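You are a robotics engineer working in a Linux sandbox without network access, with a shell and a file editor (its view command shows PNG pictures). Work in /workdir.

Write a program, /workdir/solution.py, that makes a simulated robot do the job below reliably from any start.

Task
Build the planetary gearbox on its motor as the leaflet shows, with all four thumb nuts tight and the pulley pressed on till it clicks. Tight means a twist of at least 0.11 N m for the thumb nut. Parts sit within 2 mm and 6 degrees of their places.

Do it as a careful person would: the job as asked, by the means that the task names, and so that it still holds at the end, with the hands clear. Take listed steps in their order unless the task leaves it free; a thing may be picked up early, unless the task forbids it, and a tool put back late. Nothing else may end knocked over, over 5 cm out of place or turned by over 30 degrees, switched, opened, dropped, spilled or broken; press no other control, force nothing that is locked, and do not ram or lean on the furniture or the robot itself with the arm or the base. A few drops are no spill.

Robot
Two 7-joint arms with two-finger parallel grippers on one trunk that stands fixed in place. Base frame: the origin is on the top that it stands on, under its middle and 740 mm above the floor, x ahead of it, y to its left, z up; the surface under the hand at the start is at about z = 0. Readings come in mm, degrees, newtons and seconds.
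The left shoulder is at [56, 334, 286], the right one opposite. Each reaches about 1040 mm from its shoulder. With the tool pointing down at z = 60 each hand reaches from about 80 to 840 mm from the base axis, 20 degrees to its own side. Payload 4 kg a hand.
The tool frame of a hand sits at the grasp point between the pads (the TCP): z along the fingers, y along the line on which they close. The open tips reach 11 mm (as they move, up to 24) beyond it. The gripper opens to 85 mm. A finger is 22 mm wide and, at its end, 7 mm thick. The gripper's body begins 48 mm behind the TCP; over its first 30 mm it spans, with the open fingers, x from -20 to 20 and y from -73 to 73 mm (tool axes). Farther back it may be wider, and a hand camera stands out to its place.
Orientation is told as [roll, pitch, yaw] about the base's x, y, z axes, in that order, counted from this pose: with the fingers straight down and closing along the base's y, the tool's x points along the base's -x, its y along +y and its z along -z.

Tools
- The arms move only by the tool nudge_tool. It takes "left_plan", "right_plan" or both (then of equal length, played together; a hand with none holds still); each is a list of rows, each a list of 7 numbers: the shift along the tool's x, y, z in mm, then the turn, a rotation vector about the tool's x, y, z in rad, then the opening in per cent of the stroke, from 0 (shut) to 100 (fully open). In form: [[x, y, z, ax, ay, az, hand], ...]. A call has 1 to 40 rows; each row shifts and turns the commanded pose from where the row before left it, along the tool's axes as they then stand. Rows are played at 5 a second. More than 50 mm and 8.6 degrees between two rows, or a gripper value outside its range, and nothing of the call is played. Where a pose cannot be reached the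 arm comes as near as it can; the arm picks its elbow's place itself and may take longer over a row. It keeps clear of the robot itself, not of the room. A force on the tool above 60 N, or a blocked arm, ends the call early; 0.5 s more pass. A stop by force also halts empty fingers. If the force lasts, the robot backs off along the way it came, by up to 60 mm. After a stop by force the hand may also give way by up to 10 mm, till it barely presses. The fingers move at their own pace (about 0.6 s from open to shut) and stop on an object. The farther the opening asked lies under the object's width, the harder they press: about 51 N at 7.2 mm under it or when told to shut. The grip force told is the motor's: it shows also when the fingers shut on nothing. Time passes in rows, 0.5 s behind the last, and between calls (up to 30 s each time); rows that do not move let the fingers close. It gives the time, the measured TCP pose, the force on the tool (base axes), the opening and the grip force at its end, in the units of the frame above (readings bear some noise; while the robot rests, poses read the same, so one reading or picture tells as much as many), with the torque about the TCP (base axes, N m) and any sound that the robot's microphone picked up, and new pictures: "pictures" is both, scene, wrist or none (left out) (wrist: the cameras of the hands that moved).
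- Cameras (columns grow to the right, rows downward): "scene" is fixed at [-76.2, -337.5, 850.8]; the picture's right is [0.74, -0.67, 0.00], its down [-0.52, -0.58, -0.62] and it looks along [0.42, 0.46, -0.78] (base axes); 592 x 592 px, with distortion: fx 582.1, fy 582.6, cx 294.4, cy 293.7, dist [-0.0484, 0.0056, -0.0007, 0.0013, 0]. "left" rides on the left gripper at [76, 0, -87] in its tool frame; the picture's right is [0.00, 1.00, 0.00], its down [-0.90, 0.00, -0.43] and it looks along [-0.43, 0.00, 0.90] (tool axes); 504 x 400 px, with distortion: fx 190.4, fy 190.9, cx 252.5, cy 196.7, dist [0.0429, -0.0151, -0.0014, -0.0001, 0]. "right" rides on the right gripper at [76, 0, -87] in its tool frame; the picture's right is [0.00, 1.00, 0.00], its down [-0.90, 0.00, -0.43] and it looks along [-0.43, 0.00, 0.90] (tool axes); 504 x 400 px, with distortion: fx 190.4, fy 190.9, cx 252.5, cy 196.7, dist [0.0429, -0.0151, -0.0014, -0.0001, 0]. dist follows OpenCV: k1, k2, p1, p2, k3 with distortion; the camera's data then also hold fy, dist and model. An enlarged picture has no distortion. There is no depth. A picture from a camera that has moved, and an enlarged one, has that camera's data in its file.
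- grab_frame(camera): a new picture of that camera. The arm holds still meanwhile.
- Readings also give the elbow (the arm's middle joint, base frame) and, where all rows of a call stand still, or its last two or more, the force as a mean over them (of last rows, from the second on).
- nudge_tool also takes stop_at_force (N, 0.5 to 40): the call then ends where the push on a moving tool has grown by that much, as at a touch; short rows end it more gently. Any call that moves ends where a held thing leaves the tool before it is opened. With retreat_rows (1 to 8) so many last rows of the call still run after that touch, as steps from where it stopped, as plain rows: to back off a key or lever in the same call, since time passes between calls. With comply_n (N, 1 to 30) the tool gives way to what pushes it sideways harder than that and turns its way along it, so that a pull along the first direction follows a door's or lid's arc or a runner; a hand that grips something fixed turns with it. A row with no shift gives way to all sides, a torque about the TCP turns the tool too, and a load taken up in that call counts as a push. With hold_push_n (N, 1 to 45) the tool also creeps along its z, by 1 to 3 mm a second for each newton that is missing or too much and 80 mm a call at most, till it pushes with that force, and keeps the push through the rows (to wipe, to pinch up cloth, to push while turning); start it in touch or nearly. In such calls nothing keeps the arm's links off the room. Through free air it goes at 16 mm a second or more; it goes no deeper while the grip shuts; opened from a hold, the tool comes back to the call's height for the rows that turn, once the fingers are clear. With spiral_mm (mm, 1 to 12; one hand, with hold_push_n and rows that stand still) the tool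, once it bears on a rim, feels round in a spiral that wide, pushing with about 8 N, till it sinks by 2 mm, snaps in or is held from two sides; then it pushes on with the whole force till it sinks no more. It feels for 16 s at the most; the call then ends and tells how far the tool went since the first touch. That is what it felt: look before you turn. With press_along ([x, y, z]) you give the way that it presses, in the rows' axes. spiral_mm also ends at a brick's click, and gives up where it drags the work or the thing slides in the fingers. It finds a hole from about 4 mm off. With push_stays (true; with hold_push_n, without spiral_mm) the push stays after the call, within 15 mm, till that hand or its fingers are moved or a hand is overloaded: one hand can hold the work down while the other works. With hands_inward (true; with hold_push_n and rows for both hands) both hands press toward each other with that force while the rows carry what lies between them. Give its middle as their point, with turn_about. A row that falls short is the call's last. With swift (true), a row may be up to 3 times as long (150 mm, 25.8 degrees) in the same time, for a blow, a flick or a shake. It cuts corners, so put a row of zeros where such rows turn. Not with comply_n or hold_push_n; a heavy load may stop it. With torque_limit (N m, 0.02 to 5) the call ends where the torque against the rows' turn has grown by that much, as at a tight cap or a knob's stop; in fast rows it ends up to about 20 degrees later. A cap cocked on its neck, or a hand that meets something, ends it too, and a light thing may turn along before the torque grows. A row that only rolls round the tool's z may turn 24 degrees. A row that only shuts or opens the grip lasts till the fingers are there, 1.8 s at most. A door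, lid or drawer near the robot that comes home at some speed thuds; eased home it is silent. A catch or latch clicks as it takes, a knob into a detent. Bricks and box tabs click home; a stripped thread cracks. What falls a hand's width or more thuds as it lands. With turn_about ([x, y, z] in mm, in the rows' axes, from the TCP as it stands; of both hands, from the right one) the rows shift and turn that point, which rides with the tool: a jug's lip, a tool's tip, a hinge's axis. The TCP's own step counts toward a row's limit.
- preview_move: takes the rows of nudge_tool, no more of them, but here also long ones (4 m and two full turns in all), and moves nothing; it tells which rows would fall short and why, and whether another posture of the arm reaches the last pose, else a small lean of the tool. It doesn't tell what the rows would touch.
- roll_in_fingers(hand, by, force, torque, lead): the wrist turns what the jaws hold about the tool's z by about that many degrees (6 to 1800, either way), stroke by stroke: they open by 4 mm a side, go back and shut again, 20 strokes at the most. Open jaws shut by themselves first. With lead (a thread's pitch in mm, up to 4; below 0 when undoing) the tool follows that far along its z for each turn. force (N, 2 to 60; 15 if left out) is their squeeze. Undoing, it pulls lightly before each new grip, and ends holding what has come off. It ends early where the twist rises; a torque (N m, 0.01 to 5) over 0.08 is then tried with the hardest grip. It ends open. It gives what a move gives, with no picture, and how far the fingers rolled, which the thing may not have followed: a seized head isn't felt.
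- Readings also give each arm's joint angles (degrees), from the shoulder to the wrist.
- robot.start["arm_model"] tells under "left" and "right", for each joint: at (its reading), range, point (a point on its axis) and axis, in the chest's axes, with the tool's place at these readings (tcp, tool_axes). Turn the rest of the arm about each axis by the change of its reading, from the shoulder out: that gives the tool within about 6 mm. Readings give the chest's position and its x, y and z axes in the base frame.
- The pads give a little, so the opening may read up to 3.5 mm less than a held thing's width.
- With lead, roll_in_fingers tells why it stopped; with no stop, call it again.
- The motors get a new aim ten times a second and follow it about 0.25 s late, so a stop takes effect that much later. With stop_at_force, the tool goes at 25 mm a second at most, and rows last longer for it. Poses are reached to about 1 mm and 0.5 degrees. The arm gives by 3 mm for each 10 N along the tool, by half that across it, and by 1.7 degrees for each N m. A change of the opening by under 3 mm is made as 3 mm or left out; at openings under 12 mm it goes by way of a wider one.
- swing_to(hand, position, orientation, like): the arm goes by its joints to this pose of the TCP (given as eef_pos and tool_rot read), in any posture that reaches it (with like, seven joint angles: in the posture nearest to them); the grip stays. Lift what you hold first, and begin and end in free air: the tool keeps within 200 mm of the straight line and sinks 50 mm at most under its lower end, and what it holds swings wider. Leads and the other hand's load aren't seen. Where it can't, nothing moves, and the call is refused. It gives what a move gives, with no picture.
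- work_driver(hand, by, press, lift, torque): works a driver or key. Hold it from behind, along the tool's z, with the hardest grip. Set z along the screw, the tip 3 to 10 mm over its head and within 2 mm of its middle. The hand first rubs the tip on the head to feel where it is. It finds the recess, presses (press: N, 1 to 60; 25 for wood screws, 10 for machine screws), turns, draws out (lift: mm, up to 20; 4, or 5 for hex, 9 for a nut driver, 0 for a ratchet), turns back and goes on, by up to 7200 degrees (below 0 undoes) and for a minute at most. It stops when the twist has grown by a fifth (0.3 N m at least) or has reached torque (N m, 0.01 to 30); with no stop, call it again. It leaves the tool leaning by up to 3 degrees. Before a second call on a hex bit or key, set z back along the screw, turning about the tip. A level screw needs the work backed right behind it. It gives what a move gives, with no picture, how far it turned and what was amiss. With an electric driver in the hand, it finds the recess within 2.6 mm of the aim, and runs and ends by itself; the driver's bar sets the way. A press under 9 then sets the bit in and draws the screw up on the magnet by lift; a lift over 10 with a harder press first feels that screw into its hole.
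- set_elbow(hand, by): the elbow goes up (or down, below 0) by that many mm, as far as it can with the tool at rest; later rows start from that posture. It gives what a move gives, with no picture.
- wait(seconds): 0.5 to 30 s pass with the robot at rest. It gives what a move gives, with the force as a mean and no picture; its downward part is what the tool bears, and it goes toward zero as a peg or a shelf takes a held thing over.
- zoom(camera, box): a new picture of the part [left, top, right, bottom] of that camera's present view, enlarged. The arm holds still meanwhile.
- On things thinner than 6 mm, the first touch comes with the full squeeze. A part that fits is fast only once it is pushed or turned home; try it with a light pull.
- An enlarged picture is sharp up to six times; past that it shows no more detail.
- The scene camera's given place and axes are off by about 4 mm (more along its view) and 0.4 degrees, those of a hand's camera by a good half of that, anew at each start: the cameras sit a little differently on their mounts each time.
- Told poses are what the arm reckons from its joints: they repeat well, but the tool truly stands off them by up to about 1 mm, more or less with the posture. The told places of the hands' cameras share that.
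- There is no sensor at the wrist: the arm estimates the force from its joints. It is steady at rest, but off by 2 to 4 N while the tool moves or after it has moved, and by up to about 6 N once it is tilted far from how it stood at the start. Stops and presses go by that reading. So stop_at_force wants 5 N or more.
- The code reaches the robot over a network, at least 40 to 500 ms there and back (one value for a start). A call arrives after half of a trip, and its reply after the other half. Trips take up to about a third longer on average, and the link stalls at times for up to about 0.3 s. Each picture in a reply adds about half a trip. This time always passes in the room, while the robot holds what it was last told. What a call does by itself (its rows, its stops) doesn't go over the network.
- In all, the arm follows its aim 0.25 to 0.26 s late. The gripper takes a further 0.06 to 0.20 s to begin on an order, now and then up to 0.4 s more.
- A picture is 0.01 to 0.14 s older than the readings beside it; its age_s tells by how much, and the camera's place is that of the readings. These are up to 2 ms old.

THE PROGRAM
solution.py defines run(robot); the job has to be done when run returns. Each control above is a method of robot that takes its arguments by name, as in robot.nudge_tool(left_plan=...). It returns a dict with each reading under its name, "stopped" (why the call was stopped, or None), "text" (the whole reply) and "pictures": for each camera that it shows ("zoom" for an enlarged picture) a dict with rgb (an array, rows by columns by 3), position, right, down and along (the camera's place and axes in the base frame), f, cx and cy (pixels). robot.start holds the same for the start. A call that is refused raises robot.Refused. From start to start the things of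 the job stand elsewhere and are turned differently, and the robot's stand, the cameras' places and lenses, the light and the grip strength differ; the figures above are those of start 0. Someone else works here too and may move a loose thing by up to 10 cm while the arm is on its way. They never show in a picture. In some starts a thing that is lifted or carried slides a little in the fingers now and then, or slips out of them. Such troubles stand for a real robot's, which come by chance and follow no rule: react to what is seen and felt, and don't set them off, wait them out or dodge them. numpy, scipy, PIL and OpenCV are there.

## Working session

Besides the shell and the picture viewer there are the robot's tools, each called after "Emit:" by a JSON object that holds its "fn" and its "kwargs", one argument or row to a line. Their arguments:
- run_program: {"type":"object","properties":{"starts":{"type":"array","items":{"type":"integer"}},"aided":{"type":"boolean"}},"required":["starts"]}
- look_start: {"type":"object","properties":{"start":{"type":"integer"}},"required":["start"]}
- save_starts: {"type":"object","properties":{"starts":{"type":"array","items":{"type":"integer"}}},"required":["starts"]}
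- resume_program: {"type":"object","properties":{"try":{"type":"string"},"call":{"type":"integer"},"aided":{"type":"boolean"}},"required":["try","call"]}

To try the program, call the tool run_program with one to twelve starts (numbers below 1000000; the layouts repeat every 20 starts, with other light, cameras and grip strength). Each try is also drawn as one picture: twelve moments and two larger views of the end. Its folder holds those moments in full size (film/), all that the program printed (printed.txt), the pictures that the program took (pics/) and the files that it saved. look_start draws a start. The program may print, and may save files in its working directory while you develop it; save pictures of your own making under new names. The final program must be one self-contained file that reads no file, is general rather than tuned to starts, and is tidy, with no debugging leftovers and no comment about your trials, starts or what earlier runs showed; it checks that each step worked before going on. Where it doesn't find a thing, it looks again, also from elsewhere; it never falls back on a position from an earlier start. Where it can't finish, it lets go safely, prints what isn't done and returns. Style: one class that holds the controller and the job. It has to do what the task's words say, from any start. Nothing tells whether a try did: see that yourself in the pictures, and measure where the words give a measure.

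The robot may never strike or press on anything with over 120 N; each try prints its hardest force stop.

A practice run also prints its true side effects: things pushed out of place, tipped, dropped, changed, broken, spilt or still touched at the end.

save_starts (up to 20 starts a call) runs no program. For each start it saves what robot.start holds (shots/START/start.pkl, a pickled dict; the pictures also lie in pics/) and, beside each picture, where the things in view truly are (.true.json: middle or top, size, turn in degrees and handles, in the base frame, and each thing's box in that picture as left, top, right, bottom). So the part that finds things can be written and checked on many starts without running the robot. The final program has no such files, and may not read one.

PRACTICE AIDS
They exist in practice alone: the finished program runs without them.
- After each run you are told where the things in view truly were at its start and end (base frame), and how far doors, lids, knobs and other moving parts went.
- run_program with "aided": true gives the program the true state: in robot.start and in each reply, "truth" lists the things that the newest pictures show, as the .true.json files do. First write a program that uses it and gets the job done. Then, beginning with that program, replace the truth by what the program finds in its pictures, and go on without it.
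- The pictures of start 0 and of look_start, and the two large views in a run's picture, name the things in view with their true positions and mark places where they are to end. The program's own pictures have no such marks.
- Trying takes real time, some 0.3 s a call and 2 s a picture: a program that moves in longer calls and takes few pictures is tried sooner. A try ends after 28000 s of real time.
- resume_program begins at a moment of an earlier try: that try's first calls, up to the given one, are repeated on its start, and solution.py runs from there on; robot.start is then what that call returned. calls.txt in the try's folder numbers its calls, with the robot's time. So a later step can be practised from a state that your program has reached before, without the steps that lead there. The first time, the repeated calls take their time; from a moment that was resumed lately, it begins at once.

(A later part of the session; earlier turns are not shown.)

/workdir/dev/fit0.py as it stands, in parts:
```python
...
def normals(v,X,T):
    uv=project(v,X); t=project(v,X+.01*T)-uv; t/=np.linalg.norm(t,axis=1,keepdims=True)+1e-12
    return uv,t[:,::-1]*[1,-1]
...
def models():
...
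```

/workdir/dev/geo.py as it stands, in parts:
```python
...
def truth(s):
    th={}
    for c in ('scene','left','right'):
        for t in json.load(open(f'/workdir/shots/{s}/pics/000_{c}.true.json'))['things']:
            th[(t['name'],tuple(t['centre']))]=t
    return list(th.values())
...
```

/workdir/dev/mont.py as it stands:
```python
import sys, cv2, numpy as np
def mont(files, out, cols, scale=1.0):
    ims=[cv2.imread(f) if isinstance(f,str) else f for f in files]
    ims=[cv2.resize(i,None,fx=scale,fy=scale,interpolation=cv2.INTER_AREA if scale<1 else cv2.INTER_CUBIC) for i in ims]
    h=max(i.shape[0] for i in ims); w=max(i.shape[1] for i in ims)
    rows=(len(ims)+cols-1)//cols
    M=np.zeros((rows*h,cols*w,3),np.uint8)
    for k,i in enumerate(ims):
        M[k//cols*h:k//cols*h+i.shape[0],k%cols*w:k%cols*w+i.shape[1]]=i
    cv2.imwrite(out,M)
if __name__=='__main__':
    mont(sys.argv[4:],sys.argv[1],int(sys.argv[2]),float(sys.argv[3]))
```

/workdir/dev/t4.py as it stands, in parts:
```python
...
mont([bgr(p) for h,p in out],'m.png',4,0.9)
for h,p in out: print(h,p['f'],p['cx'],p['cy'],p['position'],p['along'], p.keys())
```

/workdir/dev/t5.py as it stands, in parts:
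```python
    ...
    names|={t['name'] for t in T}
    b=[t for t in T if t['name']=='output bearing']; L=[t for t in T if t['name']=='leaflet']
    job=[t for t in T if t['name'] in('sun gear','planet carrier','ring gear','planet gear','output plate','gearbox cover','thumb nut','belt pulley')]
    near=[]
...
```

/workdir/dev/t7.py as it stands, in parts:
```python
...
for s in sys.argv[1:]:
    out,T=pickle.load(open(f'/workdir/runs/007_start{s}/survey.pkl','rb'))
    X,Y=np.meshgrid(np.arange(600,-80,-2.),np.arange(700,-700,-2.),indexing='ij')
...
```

View /workdir/dev/m.png

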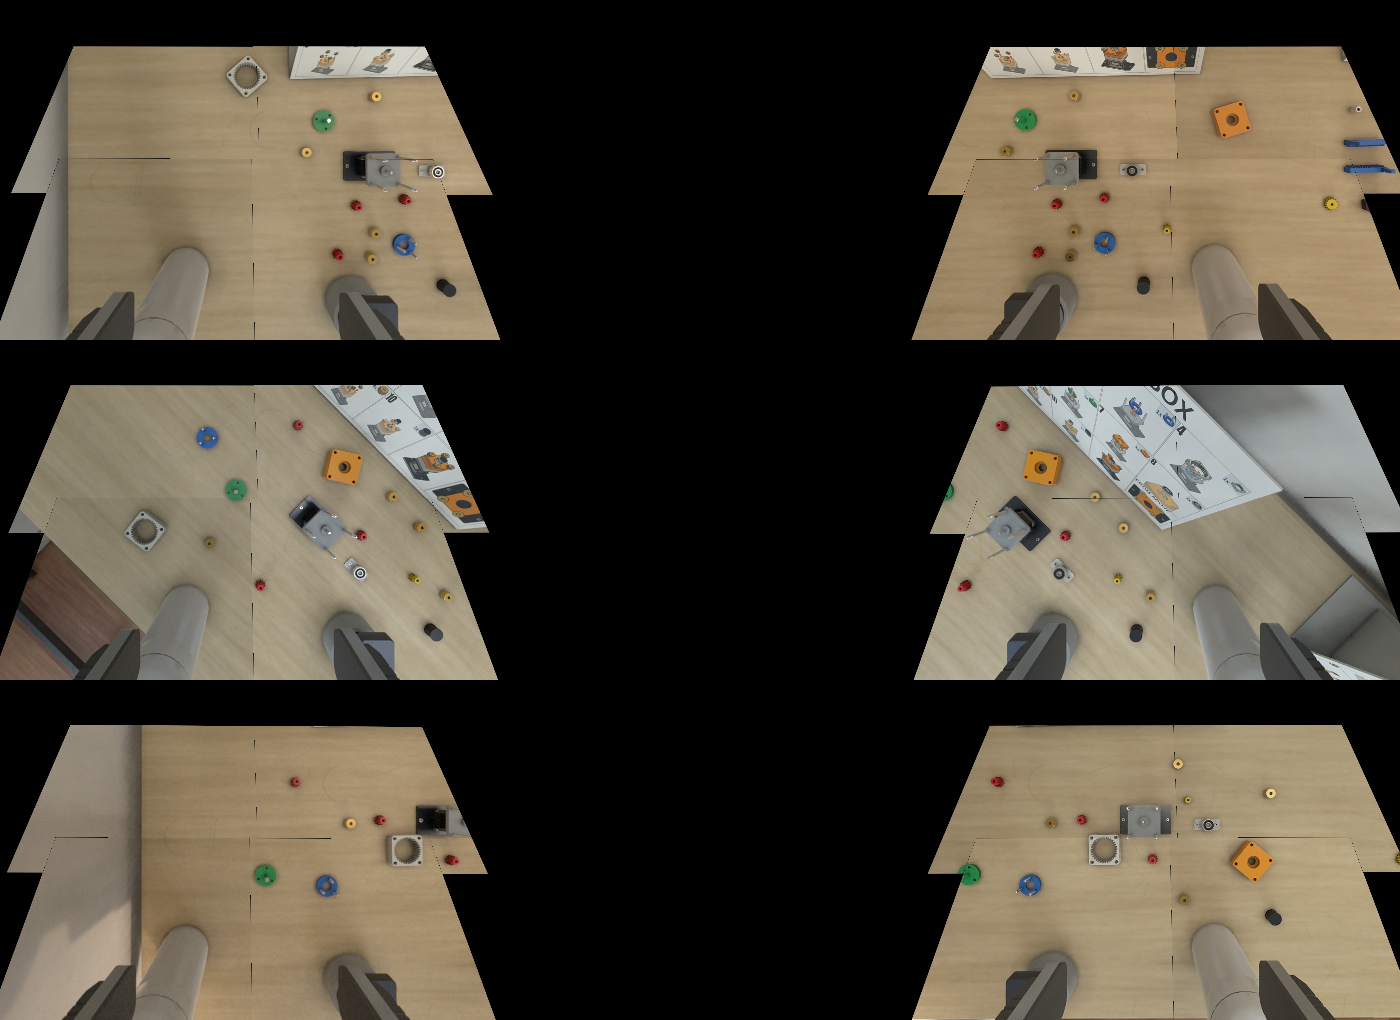

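```bash
mkdir -p /workdir/dev/src; cd /workdir/dev/src; cat > 0_head.py <<'E'
"""Builds the planetary gearbox on its motor, in the order of the leaflet.

Lengths are in mm and angles in degrees. A pose is a rotation R and a place t in the base
frame; a part's own frame has its origin in the middle of its underside.
"""
from types import SimpleNamespace as Record

import cv2
import numpy as np
from scipy import ndimage
from scipy.spatial.transform import Rotation

UP = np.array([0.0, 0.0, 1.0])
SIDE = {"left": 1, "right": -1}
DOWN = np.diag([-1.0, 1.0, -1.0])       # the tool's axes at roll, pitch and yaw 0


def turn(axis, angle):
    return Rotation.from_euler(axis, angle, degrees=True).as_matrix()


def wrap(angle, period=360):
    return (angle + period / 2) % period - period / 2


def yaw_of(R):
    return np.degrees(np.arctan2(R[1, 0] - R[0, 1], R[0, 0] + R[1, 1]))


def tilt_of(R):
    return np.degrees(np.arccos(np.clip(R[2, 2], -1, 1)))


def polar(radius, angle):
    angle = np.radians(angle)
    return np.stack([radius * np.cos(angle), radius * np.sin(angle)], -1)


def disc(radius):
    size = 2 * int(round(radius)) + 1
    return cv2.getStructuringElement(cv2.MORPH_ELLIPSE, (size, size))


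# A shape is a list of bodies: (is it cut away, its level outlines from the bottom up).

def lathe(profile, at=(0, 0), cut=False):
    n = int(np.clip(6 * max(r for r, _ in profile), 24, 96))
    return cut, [np.c_[polar(r, np.arange(n) * 360 / n) + at, np.full(n, z)] for r, z in profile]


def prism(outline, bottom, top, cut=False):
    return cut, [np.c_[outline, np.full(len(outline), z)] for z in (bottom, top)]


def slab(half_x, half_y, corner):
    inner = np.array([half_x - corner, half_y - corner])
    return np.concatenate([polar(corner, a + np.linspace(0, 90, 7)) + np.sign(polar(1, a + 45)) * inner
                           for a in (0, 90, 180, 270)])


def teeth(count, flank):
    """Outline of a gear from the radii and half widths along one tooth's flank."""
    tooth = [(r, -np.degrees(w / r)) for r, w in flank] + [(r, np.degrees(w / r)) for r, w in flank[::-1]]
    return np.array([polar(r, a + 360 * k / count) for k in range(count) for r, a in tooth])


STUDS = np.array([(24, 24), (-24, -24), (-24, 24), (24, -24)])
PINS = polar(15.75, np.array([0, 120, 240]))
GEAR_BORE = lathe([(2.7, 0), (2.7, 16.4), (3.3, 17)], cut=True)
SHAPES = {
    "motor": [prism(slab(30, 52, 4), 0, 3), prism(slab(21, 21, 4), 3, 44), prism(slab(30, 30, 6), 44, 49),
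              lathe([(8.3, 49), (8.3, 54.5), (7.8, 55)]), lathe([(2.4, 55), (2.4, 70.2), (1.4, 71.4)]),
              *[lathe([(2.5, 49), (2.5, 94), (1, 96)], at) for at in STUDS]],
    "sun": [prism(teeth(9, [(4.9, .85), (6.6, .85), (8.3, .15)]), 0, 9.5),
            lathe([(5.7, 10), (5.7, 16.6), (5.3, 17)]), GEAR_BORE],
    "carrier": [lathe([(21.5, 0), (21.5, 5.5)]), lathe([(8.8, 0), (8.8, 5.5)], cut=True),
                *[lathe([(2.5, 5.5), (2.5, 27), (1.5, 28)], at) for at in PINS]],
    "ring": [prism(slab(30, 30, 6), 0, 17), lathe([(26.5, 16), (26.5, 17)], cut=True),
             lathe([(23.3, 0), (23.3, 16)], cut=True),
             *[lathe([(2.75, 0), (2.75, 16), (3.7, 17)], at, True) for at in STUDS]],
    "planet": [prism(teeth(12, [(7.1, .85), (8.8, .85), (10.6, .15)]), 0, 9.5),
               lathe([(6.5, 10), (6.5, 16.6), (6.1, 17)]), GEAR_BORE],
    "plate": [lathe([(21.5, 0), (21.5, 5.5)]), lathe([(4, 5.5), (4, 32), (3, 33)]),
              *[lathe([(2.8, 0), (2.8, 5.5)], at, True) for at in PINS]],
    "cover": [prism(slab(30, 30, 6), 0, 23), lathe([(8, 12), (8, 16)], cut=True),
              lathe([(12.2, 16), (12.2, 22.2), (13, 23)], cut=True),
              *[lathe([(2.8, 0), (2.8, 22.2), (3.65, 23)], at, True) for at in STUDS]],
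    "bearing": [lathe([(12, 0), (12, 6.7), (11.7, 7)]), lathe([(10.5, 7)]), lathe([(6, 7)]),
                lathe([(4.2, 0), (4.2, 7)], cut=True)],
    "nut": [lathe([(10, 3.5), (10, 12.5), (9.4, 13)]), lathe([(3.3, 3.5), (3.3, 13)], cut=True)],
    "pulley": [lathe([(13, 1), (13, 2.5)]), lathe([(11.5, 2.5), (11.5, 17)]), lathe([(13, 17), (13, 18.5)])],
}

# Colours, as ranges of log(red / green), log(green / blue) and log brightness, less the table's.
RED = (.45, 9), (-9, .2), (-9, 9)
GREEN = (-9, -.35), (-.1, 9), (-9, 9)
BLUE = (-9, -.3), (-9, -.5), (-9, 9)
ORANGE = (.24, .7), (.3, 9), (-9, 9)
YELLOW = (-.15, .15), (.25, 9), (-9, 9)
BRASS = (-.15, .26), (.12, .75), (-9, 9)
PALE = (-.3, -.04), (-.45, -.11), (-.15, 9)
GREY = (-.35, -.03), (-.5, -.1), (-9, 9)
BLACK = (-.4, -.05), (-.55, -.12), (-9, -.35)

# count: how many there are; period: the turn that leaves it looking the same (0 if round);
# radius, height: its bulk; rest: how high it lies at the start.
KINDS = {name: Record(count=count, period=period, radius=radius, height=height, rest=rest, colour=colour)
         for name, count, period, radius, height, rest, colour in [
             ("motor", 1, 180, 42, 96, 0, GREY),
             ("sun", 1, 40, 8.4, 17, 0, YELLOW),
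             ("carrier", 1, 120, 21.5, 28, 0, BLUE),
             ("ring", 1, 90, 34, 17, 0, PALE),
             ("planet", 3, 30, 10.6, 17, 0, RED),
             ("plate", 1, 120, 21.5, 33, 0, GREEN),
             ("cover", 1, 90, 34, 23, 0, ORANGE),
             ("bearing", 1, 0, 12, 7, 11, GREY),
             ("nut", 4, 0, 10, 13, 0, BRASS),
             ("pulley", 1, 0, 13, 18.5, 0, BLACK)]}

MAP_CELL = 4                            # the map of the table top that is free of tall things
MAP_X, MAP_Y = np.arange(-200, 800, MAP_CELL), np.arange(-800, 800, MAP_CELL)
E
cat > 2_vision.py <<'E'

    # ------------------------------------------------------------------ shapes in pictures

    @staticmethod
    def make_model(bodies):
        """Edge points of a shape, its walls, and half-millimetre voxels that tell what it hides."""
        corners = np.concatenate([outline for _, outlines in bodies for outline in outlines])
        low = corners.min(0) - 1
        voxels = np.zeros(np.ceil(2 * (corners.max(0) + 1 - low)).astype(int)[::-1], np.uint8)
        levels = low[2] + np.arange(len(voxels)) / 2
        points, tangents, walls = [], [], []
        for cut, outlines in bodies:
            for lower, upper in zip(outlines, outlines[1:]):
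                bottom, top = lower[0, 2], upper[0, 2]
                for k in np.flatnonzero((levels > bottom - .01) & (levels < top + .01)):
                    section = lower + (upper - lower) * (levels[k] - bottom) / (top - bottom) - low
                    cv2.fillPoly(voxels[k], [np.rint(32 * section[:, :2]).astype(np.int32)], int(not cut), shift=4)
                if top - bottom > 2 and not cut:
                    walls.append((lower, upper))
            for outline in outlines:
                for start, step in zip(outline, np.roll(outline, -1, 0) - outline):
                    n = max(1, round(np.linalg.norm(step)))
                    points += [start + step * (i + .5) / n for i in range(n)]
                    tangents += [step / np.linalg.norm(step)] * n
        return Record(points=np.array(points), tangents=np.array(tangents), walls=walls, low=low,
                      solid=ndimage.binary_erosion(voxels))

    def hides(self, thing, points, eye):
        """Which of the points the thing hides from the eye."""
        model = self.models[thing.kind]
        points, eye = (points - thing.t) @ thing.R, (eye - thing.t) @ thing.R
        rays = (eye - points) / np.linalg.norm(eye - points, axis=1, keepdims=True)
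        steps = np.r_[np.arange(.6, 8, .6), np.arange(8, 90, 1.5)]
        cells = np.rint(2 * (points[:, None] + rays[:, None] * steps[:, None] - model.low)).astype(int)
        cells = np.clip(cells, 0, np.array(model.solid.shape[::-1]) - 1)
        return model.solid[cells[..., 2], cells[..., 1], cells[..., 0]].any(1)

    def edges(self, view, thing, others=()):
        """The thing's edges and silhouettes that show in a view: points, their pixels and normals."""
        model, eye = self.models[thing.kind], (view.t - thing.t) @ thing.R
        points, tangents = [model.points], [model.tangents]
        for lower, upper in model.walls:
            facing = (np.cross(np.roll(lower, -1, 0) - lower, upper - lower) * (eye - lower)).sum(1) > 0
            for i in np.flatnonzero(facing != np.roll(facing, 1)):
                length = np.linalg.norm(upper[i] - lower[i])
                along, steps = (upper[i] - lower[i]) / length, np.arange(.7, length - .5)
                points.append(lower[i] + along * steps[:, None])
                tangents.append(np.tile(along, (len(steps), 1)))
        points, tangents = np.concatenate(points) @ thing.R.T + thing.t, np.concatenate(tangents) @ thing.R.T
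        for screen in (thing, *others):
            shown = ~self.hides(screen, points, view.t)
            points, tangents = points[shown], tangents[shown]
        pixels = self.project(view, points)
        along = self.project(view, points + .01 * tangents) - pixels
        return points, pixels, along[:, ::-1] * [1, -1] / (np.linalg.norm(along, axis=1, keepdims=True) + 1e-12)

    @staticmethod
    def project(view, points):
        seen = (points - view.t) @ view.R
        return view.centre + view.f * seen[..., :2] / np.maximum(seen[..., 2:], 1e-3)

    @staticmethod
    def on_level(view, pixel, height):
        ray = view.R @ np.r_[(np.asarray(pixel) - view.centre) / view.f, 1]
        return view.t + ray * (height - view.t[2]) / ray[2]

    @staticmethod
    def make_view(rgb, R, t, f, centre):
        """A pinhole picture with the products of its colour gradients."""
        smooth = cv2.GaussianBlur(np.log(rgb.astype(np.float32) + 25), (0, 0), 1.0)
        dx, dy = cv2.Sobel(smooth, -1, 1, 0, scale=1 / 8), cv2.Sobel(smooth, -1, 0, 1, scale=1 / 8)
        tensor = np.dstack([(dx * dx).sum(2), (dy * dy).sum(2), (dx * dy).sum(2)])
        return Record(rgb=rgb, R=R, t=t, f=f, centre=np.array(centre, float), tensor=tensor)

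    def match_edges(self, view, thing, others, reach):
        """For each edge point: how many pixels off the picture's edge lies, how sure that is,
        and by how many pixels the point moves per mm."""
        points, pixels, n = self.edges(view, thing, others)
        if len(points) < 10:
            return np.zeros((1, 3)), np.zeros(1), np.zeros(1), np.zeros((1, 3))
        steps = np.arange(-reach - 1, reach + 1.01, .5)
        spots = (pixels[:, None] + n[:, None] * steps[:, None]).astype(np.float32)
        xx, yy, xy = np.moveaxis(cv2.remap(view.tensor, spots[..., 0], spots[..., 1], cv2.INTER_LINEAR), 2, 0)
        across = xx * n[:, :1] ** 2 + yy * n[:, 1:] ** 2 + 2 * xy * n[:, :1] * n[:, 1:]
        edge = np.sqrt(np.maximum(2 * across - xx - yy, 0))
        inner = edge[:, 2:-2]
        peak = (inner >= edge[:, 1:-3]) & (inner > edge[:, 3:-1]) & (inner > edge[:, :-4]) & (inner > edge[:, 4:])
        merit = peak * inner / (inner + .03) * np.exp(-.5 * (steps[2:-2] / (.7 * reach)) ** 2)
        best, rows = merit.argmax(1) + 2, np.arange(len(merit))
        before, top, after = (edge[rows, best + k] for k in (-2, 0, 2))
        offsets = steps[best] + np.clip((before - after) / np.minimum(2 * (before - 2 * top + after), -1e-9), -.5, .5)
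        weights = (merit.max(1) > 0) * top ** 2 / (top ** 2 + .02 ** 2)
        seen = (points - view.t) @ view.R
        slopes = np.c_[n, -(n * seen[:, :2]).sum(1) / seen[:, 2]] * view.f / seen[:, 2:] @ view.R.T
        return points, offsets, weights, slopes

    @staticmethod
    def solve(jacobian, offsets, weights, reach, so_far, sigma):
        """One robust least-squares step for unknowns that are expected within sigma of zero."""
        step = np.zeros(len(sigma))
        for _ in range(4):
            trust = weights / (1 + (3 * (offsets - jacobian @ step) / reach) ** 2) / 4
            step = np.linalg.solve(jacobian.T @ (jacobian * trust[:, None]) + np.diag(sigma ** -2.0),
                                   jacobian.T @ (trust * offsets) - so_far / sigma ** 2)
        return step

    def refine(self, view, thing, others=(), shift=5, rise=.3, lean=.01, spin=10, reaches=(6, 4, 3, 2, 2)):
        """The thing, moved till its edges lie on the picture's; score is the share of them that do."""
        fit, moved = Record(kind=thing.kind, R=thing.R, t=thing.t), np.zeros(6)
        sigma = np.r_[shift, shift, rise, np.radians([lean, lean, spin if KINDS[thing.kind].period else .01])]
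        for reach in reaches:
            points, offsets, weights, slopes = self.match_edges(view, fit, others, reach)
            jacobian = np.c_[slopes, np.cross(points - fit.t, slopes)]
            step = self.solve(jacobian, offsets, weights, reach, moved, sigma)
            moved += step
            fit.t, fit.R = fit.t + step[:3], Rotation.from_rotvec(step[3:]).as_matrix() @ fit.R
            fit.score = np.mean(weights * (abs(offsets - jacobian @ step) < 1.2))
        return fit

    def search(self, view, thing, others=(), reach=10, spins=(0,)):
        """The thing at the level place within reach, and at the turn, that suit the picture best."""
        scale = view.f / ((thing.t - view.t) @ view.R[:, 2])
        shrink = 2 if scale > 2.5 else 1
        xx, yy, xy = np.moveaxis(cv2.GaussianBlur(view.tensor, (0, 0), shrink / 2), 2, 0)
        field = (np.dstack([xx - yy, 2 * xy]) / (xx + yy + .015 ** 2)[..., None])[::shrink, ::shrink]
        pad, best = int(reach * scale / shrink) + 1, (-np.inf, thing)
        for spin in spins:
            trial = Record(kind=thing.kind, R=turn("z", spin) @ thing.R, t=thing.t)
            points, pixels, n = self.edges(view, trial, others)
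            if len(points) < 10:
                continue
            cells = np.rint(pixels / shrink).astype(int)
            low, size = cells.min(0), np.ptp(cells, axis=0) + 1
            if size.max() > 1000:
                continue
            pattern = np.zeros((size[1], size[0], 2), np.float32)
            np.add.at(pattern, tuple((cells - low).T[::-1]), np.c_[n[:, 0] ** 2 - n[:, 1] ** 2, 2 * n.prod(1)])
            window = cv2.warpAffine(field, np.c_[np.eye(2), pad - low], tuple(map(int, size + 2 * pad)))
            _, score, _, place = cv2.minMaxLoc(cv2.matchTemplate(window, pattern, cv2.TM_CCORR) / len(points))
            if score > best[0]:
                middle = points.mean(0)
                pixel = self.project(view, middle) + shrink * (np.array(place) - pad)
                trial.t = trial.t + self.on_level(view, pixel, middle[2]) - middle
                best = score, trial
        return best[1]

    def locate(self, view, thing, others=(), reach=10, **freedom):
        """Finds a thing near where it is thought to be, whatever its turn."""
        kind = KINDS[thing.kind]
        spins = np.arange(0, kind.period, min(kind.period / 6, 8)) if kind.period else (0,)
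        found = self.search(view, thing, others, reach, spins)
        return self.refine(view, found, others, reaches=(4, 3, 2, 2), **freedom)

    # ------------------------------------------------------------------ finding the parts

    def from_above(self, views, low, high, scale):
        """Pictures taken from one place, redrawn as one plan of the table between two corners."""
        eye = views[0].t
        x, y = np.meshgrid(np.arange(low[0], high[0], scale), np.arange(high[1], low[1], -scale))
        rgb, seen = np.zeros(x.shape + (3,), np.uint8), np.zeros(x.shape, bool)
        for view in views:
            pixels = self.project(view, np.dstack([x, y, 0 * x])).astype(np.float32)
            inside = ((pixels > 1) & (pixels < np.array(view.rgb.shape[1::-1]) - 2)).all(2)
            rgb[inside] = cv2.remap(view.rgb, pixels[..., 0], pixels[..., 1], cv2.INTER_LINEAR)[inside]
            seen |= inside
        centre = (eye[0] - low[0]) / scale, (high[1] - eye[1]) / scale
        plan = self.make_view(rgb, np.diag([1.0, -1, -1]), eye, eye[2] / scale, centre)
        plan.scale, plan.seen = scale, seen
        return plan

    @staticmethod
    def tell_from_table(plan):
        """The plan's colours less those of the bare table nearby, and where only low things lie."""
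        red, green, blue = np.moveaxis(cv2.GaussianBlur(np.log(plan.rgb.astype(np.float32) + 8), (0, 0), 1), 2, 0)
        colour = np.dstack([red - green, green - blue, (red + green + blue) / 3])
        warm = plan.seen & (abs(colour[..., 0] - .17) < .15) & (abs(colour[..., 1] - .33) < .22)
        usual = np.median(colour[warm], 0) if warm.any() else np.zeros(3)
        table = plan.seen & (abs(colour - usual) < [.09, .14, .9]).all(2)
        shrink = 8 / plan.scale
        sums = cv2.resize(np.dstack([colour * table[..., None], table]).astype(np.float32), None,
                          fx=1 / shrink, fy=1 / shrink, interpolation=cv2.INTER_AREA)
        sums = cv2.resize(cv2.GaussianBlur(sums, (0, 0), 3), colour.shape[1::-1])
        colour = colour - (sums[..., :3] + .01 * usual) / (sums[..., 3:] + .01)
        table = plan.seen & (abs(colour) < [.07, .1, .7]).all(2)
        table = cv2.morphologyEx(table.astype(np.uint8), cv2.MORPH_OPEN, disc(3 / plan.scale))
        pieces, count = ndimage.label(table)
        table = (table > 0) & (np.bincount(pieces.ravel()) * plan.scale ** 2 > 1500)[pieces]
        deep = ndimage.distance_transform_edt(~table) * plan.scale > 48
        tall = ndimage.distance_transform_edt(~deep) * plan.scale <= 48 if deep.any() else deep
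        return colour, plan.seen & ~tall

    def detect(self, plan):
        """All that looks like a part in a plan of the table, and where the plan shows low things."""
        colour, low = self.tell_from_table(plan)
        found = []
        for name, kind in KINDS.items():
            ranges = np.array(kind.colour)
            tinted = low & ((colour > ranges[:, 0]) & (colour < ranges[:, 1])).all(2)
            spot = disc(kind.radius / plan.scale).astype(np.float32)
            share = cv2.filter2D(tinted.astype(np.float32), -1, spot / spot.sum(), borderType=cv2.BORDER_CONSTANT)
            share = cv2.GaussianBlur(share, (0, 0), kind.radius / plan.scale / 3)
            peaks = (share == ndimage.maximum_filter(share, len(spot) // 2)) & (share > .15)
            for row, column in np.argwhere(peaks):
                place = self.on_level(plan, (column, row), kind.rest + min(kind.height, 60) / 2)
                guess = Record(kind=name, R=np.eye(3), t=np.r_[place[:2], kind.rest])
                thing = self.locate(plan, guess, reach=.6 * kind.radius + 3)
                pixels = np.rint(self.edges(plan, thing)[1]).astype(np.int32)
                if len(pixels) > 10:
                    body = cv2.fillConvexPoly(np.zeros(low.shape, np.uint8), cv2.convexHull(pixels), 1) > 0
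                    thing.tint = tinted[body].mean() if body.any() else 0
                    thing.clear = low[body].mean() if body.any() else 0
                    found.append(thing)
        return found, low
E
cat > ../t8.py <<'E'
import pickle,sys,glob,time
exec(open('/workdir/dev/src/0_head.py').read()+'\nclass G:\n'+open('/workdir/dev/src/2_vision.py').read())
from mont import mont
np.set_printoptions(precision=1,suppress=True,linewidth=200)
g=G(); t0=time.time(); g.models={k:g.make_model(b) for k,b in SHAPES.items()}; print(time.time()-t0)
NAME={'sun gear':'sun','planet carrier':'carrier','ring gear':'ring','planet gear':'planet','output plate':'plate','gearbox cover':'cover','output bearing':'bearing','thumb nut':'nut','belt pulley':'pulley'}
def V(p): return g.make_view(p['rgb'],Rotation.from_matrix(np.c_[p['right'],p['down'],p['along']]).as_matrix(),np.array(p['position']),p['f'],(p['cx'],p['cy']))
res={};ims=[]
for s in sys.argv[1:]:
    out,T=pickle.load(open(f'/workdir/runs/007_start{s}/survey.pkl','rb'))
    from geo import truth
    T=list({(t['name'],tuple(t['centre'])):t for t in T+truth(int(s))}.values())
    got=set()
    for hand in('left','right'):
        t0=time.time()
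        plan=g.from_above([V(p) for h,p in out if h==hand],(-80,-650),(600,650),1.0)
        found,low=g.detect(plan)
        im=(255*(plan.rgb[:,:,::-1]/255.)**.7).astype(np.uint8); im[~low]//=2
        for f in found:
            c=[(np.linalg.norm(np.array(t['centre'][:2])-f.t[:2]),i) for i,t in enumerate(T) if NAME.get(t['name'])==f.kind]
            if f.kind=='motor':
                b=[t for t in T if t['name']=='output bearing'][0]['centre']; d=np.linalg.norm(f.t[:2]-b[:2]); ok=abs(d-115)<15 and f.score>.25
            else: ok=bool(c) and min(c)[0]<8
            if ok and f.kind!='motor': got.add(min(c)[1])
            res.setdefault((f.kind,ok),[]).append((round(f.score,2),round(f.tint,2),round(f.clear,2),s+hand[0],f.t[:2].round().astype(int).tolist()))
            if f.score>.3:
                for u in g.edges(plan,f)[1]: cv2.circle(im,tuple(np.rint(u).astype(int)),0,(255,255,0) if ok else (0,0,255),-1)
        ims.append(np.rot90(im))
    print(s,round(time.time()-t0,1),'missed',[(t['name'],t['centre']) for i,t in enumerate(T) if i not in got and t['name'] in NAME])
for k in KINDS:
    a=sorted(res.get((k,True),[])); b=sorted(res.get((k,False),[]),reverse=True)
    f=lambda L:' '.join(f"{float(x[0]):.2f}/{float(x[1]):.2f}/{float(x[2]):.1f}@{x[3]}{x[4]}" for x in L)
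    print(k,len(a),'med',np.median([x[0] for x in a]),np.median([x[1] for x in a]),'\n   low',f(a[:4]),'\n   false',len(b),f(b[:5]))
mont(ims[:4],'/workdir/dev/m.png',2,.7)
E
cd ..; python t8.py 14 16 0 2 4 5 6 8 9 11 17 18
```

```text
0.09066438674926758
14 3.5 missed []
16 6.9 missed []
0 3.8 missed []
2 4.2 missed [('thumb nut', [357.0, -247.0, 7.0])]
4 3.3 missed []
5 3.7 missed []
6 12.2 missed []
8 3.6 missed []
9 11.7 missed []
11 3.3 missed []
17 4.5 missed [('thumb nut', [355.0, -223.0, 7.0])]
18 3.7 missed []
motor 23 med 0.72 0.74 
   low 0.59/0.68/0.8@8r[322, 111] 0.66/0.76/1.0@18r[269, -38] 0.67/0.88/1.0@8l[322, 113] 0.69/0.74/1.0@17r[268, 14] 
   false 88 0.39/0.24/1.0@8l[219, 339] 0.38/0.27/1.0@14l[439, 205] 0.32/0.42/0.8@6l[320, -129] 0.32/0.27/1.0@9l[296, 287] 0.32/0.24/1.0@16l[232, 394]
sun 14 med 0.55 0.765 
   low 0.43/0.49/1.0@11r[217, 145] 0.47/0.71/1.0@0l[309, 228] 0.49/0.85/1.0@9l[376, 325] 0.50/0.76/1.0@17l[411, 285] 
   false 91 0.44/0.63/1.0@4l[406, 155] 0.43/0.63/1.0@4r[290, -145] 0.41/0.82/1.0@0r[246, -459] 0.41/0.81/1.0@4r[194, -460] 0.40/0.86/1.0@11r[190, -458]
carrier 18 med 0.765 0.665 
   low 0.62/0.69/1.0@0l[220, 265] 0.65/0.63/1.0@18r[235, 57] 0.68/0.61/1.0@11r[177, 24] 0.70/0.66/1.0@9l[323, 464] 
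   false 20 0.36/0.31/1.0@2r[313, -559] 0.31/0.31/1.0@5r[306, -561] 0.31/0.28/1.0@14r[313, -610] 0.30/0.34/1.0@14r[262, -610] 0.30/0.33/1.0@0r[365, -515]
ring 15 med 0.65 0.4 
   low 0.56/0.47/1.0@9l[282, 287] 0.57/0.36/1.0@6l[261, -107] 0.58/0.40/1.0@17l[362, 7] 0.59/0.38/1.0@16l[220, 408] 
   false 69 0.38/0.62/1.0@2r[322, 12] 0.38/0.61/1.0@5r[317, 17] 0.31/0.77/1.0@2l[317, -9] 0.31/0.51/1.0@0r[316, 72] 0.30/0.61/1.0@5l[319, 7]
planet 57 med 0.58 0.68 
   low 0.29/0.60/1.0@9l[357, 223] 0.40/0.62/1.0@9l[401, 203] 0.45/0.64/1.0@0l[158, 222] 0.45/0.64/1.0@0l[300, 357] 
   false 1 0.18/0.09/0.5@11r[94, 214]
plate 21 med 0.78 0.91 
   low 0.17/0.32/0.5@8r[262, 210] 0.62/0.79/0.8@6r[210, 166] 0.73/0.93/1.0@9r[389, 2] 0.75/0.91/1.0@14r[361, 53] 
   false 0 
cover 20 med 0.805 0.86 
   low 0.62/0.50/0.6@5l[336, -197] 0.64/0.50/0.6@18l[343, -192] 0.72/0.86/1.0@11r[334, -62] 0.74/0.87/1.0@16r[346, 12] 
   false 0 
bearing 25 med 0.52 0.92 
   low 0.33/0.96/1.0@18r[259, -164] 0.36/0.95/1.0@17r[258, -112] 0.37/0.93/1.0@11r[256, -65] 0.37/0.97/1.0@2r[313, -115] 
   false 2795 0.61/1.00/1.0@18r[261, -19] 0.61/1.00/1.0@18r[261, -19] 0.61/1.00/1.0@18r[261, -19] 0.61/1.00/1.0@18r[261, -19] 0.61/1.00/1.0@18r[261, -19]
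nut 83 med 0.84 0.88 
   low 0.61/0.61/0.9@4r[409, 143] 0.68/0.85/1.0@17l[72, -180] 0.68/0.86/1.0@9r[208, 99] 0.70/0.91/1.0@8r[153, 82] 
   false 36 0.82/0.10/1.0@17r[190, -512] 0.82/0.10/1.0@17r[190, -512] 0.81/0.12/1.0@2r[245, -509] 0.81/0.12/1.0@2r[245, -509] 0.81/0.08/1.0@9r[193, -409]
pulley 22 med 0.79 0.575 
   low 0.57/0.46/1.0@16l[18, -164] 0.71/0.46/1.0@14l[27, -190] 0.72/0.53/1.0@17l[255, -178] 0.72/0.57/1.0@18r[134, -36] 
   false 183 0.67/0.29/1.0@5l[312, -114] 0.67/0.29/1.0@16l[138, -15] 0.62/0.27/1.0@2l[311, -117] 0.61/0.52/1.0@4r[256, -59] 0.61/0.36/1.0@5r[306, -105]
```

View /workdir/dev/m.png

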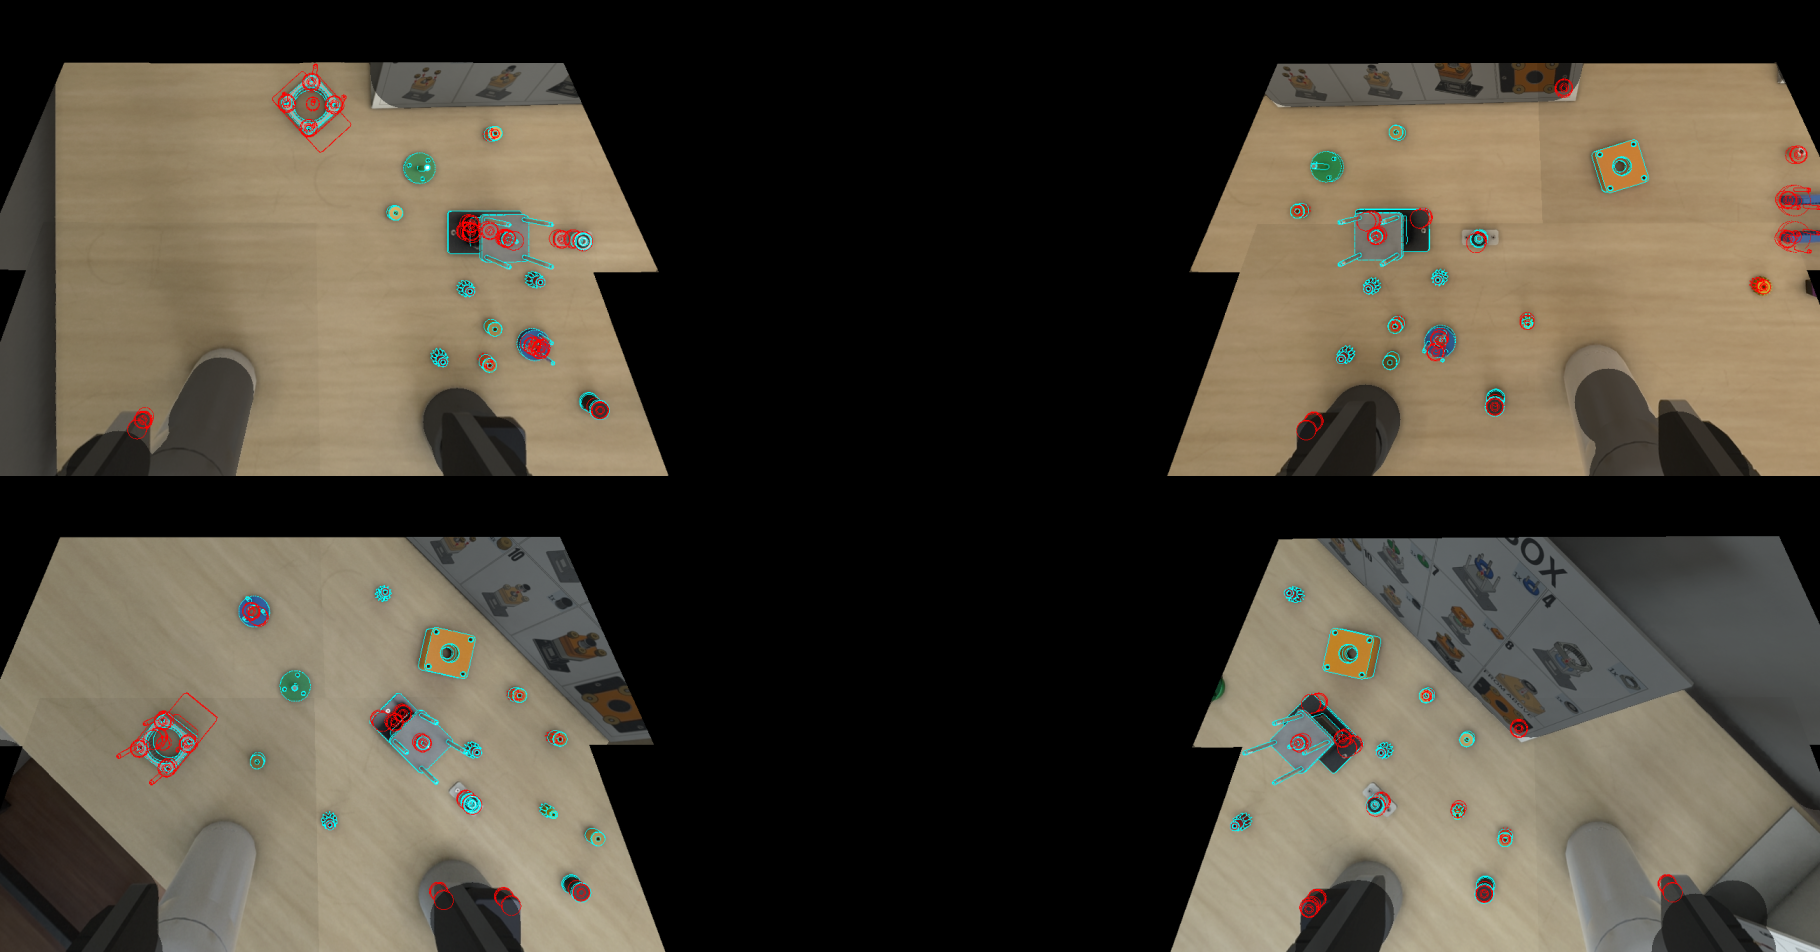

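```bash
cd /workdir/dev; cat > t9.py <<'E'
exec(open('t8.py').read().split('res={}')[0])
ims=[]
for s,hand,xy in [(2,'right',(357,-247)),(17,'right',(355,-223)),(4,'right',(409,143)),(16,'left',(18,-164)),(18,'right',(134,-36)),(18,'right',(259,-164)),(4,'right',(256,-59)),(11,'right',(217,145)),(9,'left',(357,223))]:
    out,T=pickle.load(open(f'/workdir/runs/007_start{s}/survey.pkl','rb'))
    plan=g.from_above([V(p) for h,p in out if h==hand],(-80,-650),(600,650),1.0)
    col,low=g.tell_from_table(plan)
    u,v=np.rint(g.project(plan,np.r_[xy,10.])).astype(int)
    ims.append(plan.rgb[v-30:v+30,u-30:u+30,::-1]); print(s,plan.rgb[v,u+6],np.round(col[v,u+6],2).tolist(),plan.rgb[v-6,u],np.round(col[v-6,u],2).tolist())
mont(ims,'m.png',5,5)
E
python t9.py
```

```text
0.09510326385498047
2 [206 190 145] [-0.09000000357627869, -0.019999999552965164, 0.1599999964237213] [252 241 177] [-0.14000000059604645, -0.029999999329447746, 0.5]
17 [245 249 241] [-0.10999999940395355, -0.14000000059604645, 0.550000011920929] [200 194 185] [-0.05999999865889549, -0.09000000357627869, 0.23000000417232513]
4 [108  78  33] [0.15000000596046448, 0.4699999988079071, -0.5199999809265137] [76 53 23] [0.25999999046325684, 0.38999998569488525, -1.0099999904632568]
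16 [16 15 13] [-0.07000000029802322, -0.12999999523162842, -1.659999966621399] [13 14 13] [-0.11999999731779099, -0.15000000596046448, -1.7200000286102295]
18 [17 16 17] [-0.18000000715255737, -0.3499999940395355, -1.4600000381469727] [18 18 17] [-0.18000000715255737, -0.3400000035762787, -1.399999976158142]
18 [24 21 20] [-0.10999999940395355, -0.25, -1.2799999713897705] [94 81 70] [-0.07000000029802322, -0.20999999344348907, -0.41999998688697815]
4 [116 112 107] [-0.11999999731779099, -0.23999999463558197, -0.5199999809265137] [72 65 60] [-0.07999999821186066, -0.20999999344348907, -0.7799999713897705]
11 [98 84 66] [-0.03999999910593033, -0.12999999523162842, -0.09000000357627869] [117 108  95] [-0.09000000357627869, -0.1599999964237213, 0.07999999821186066]
9 [153  43  45] [0.9100000262260437, -0.28999999165534973, -0.44999998807907104] [152  42  43] [0.9700000286102295, -0.28999999165534973, -0.49000000953674316]
```

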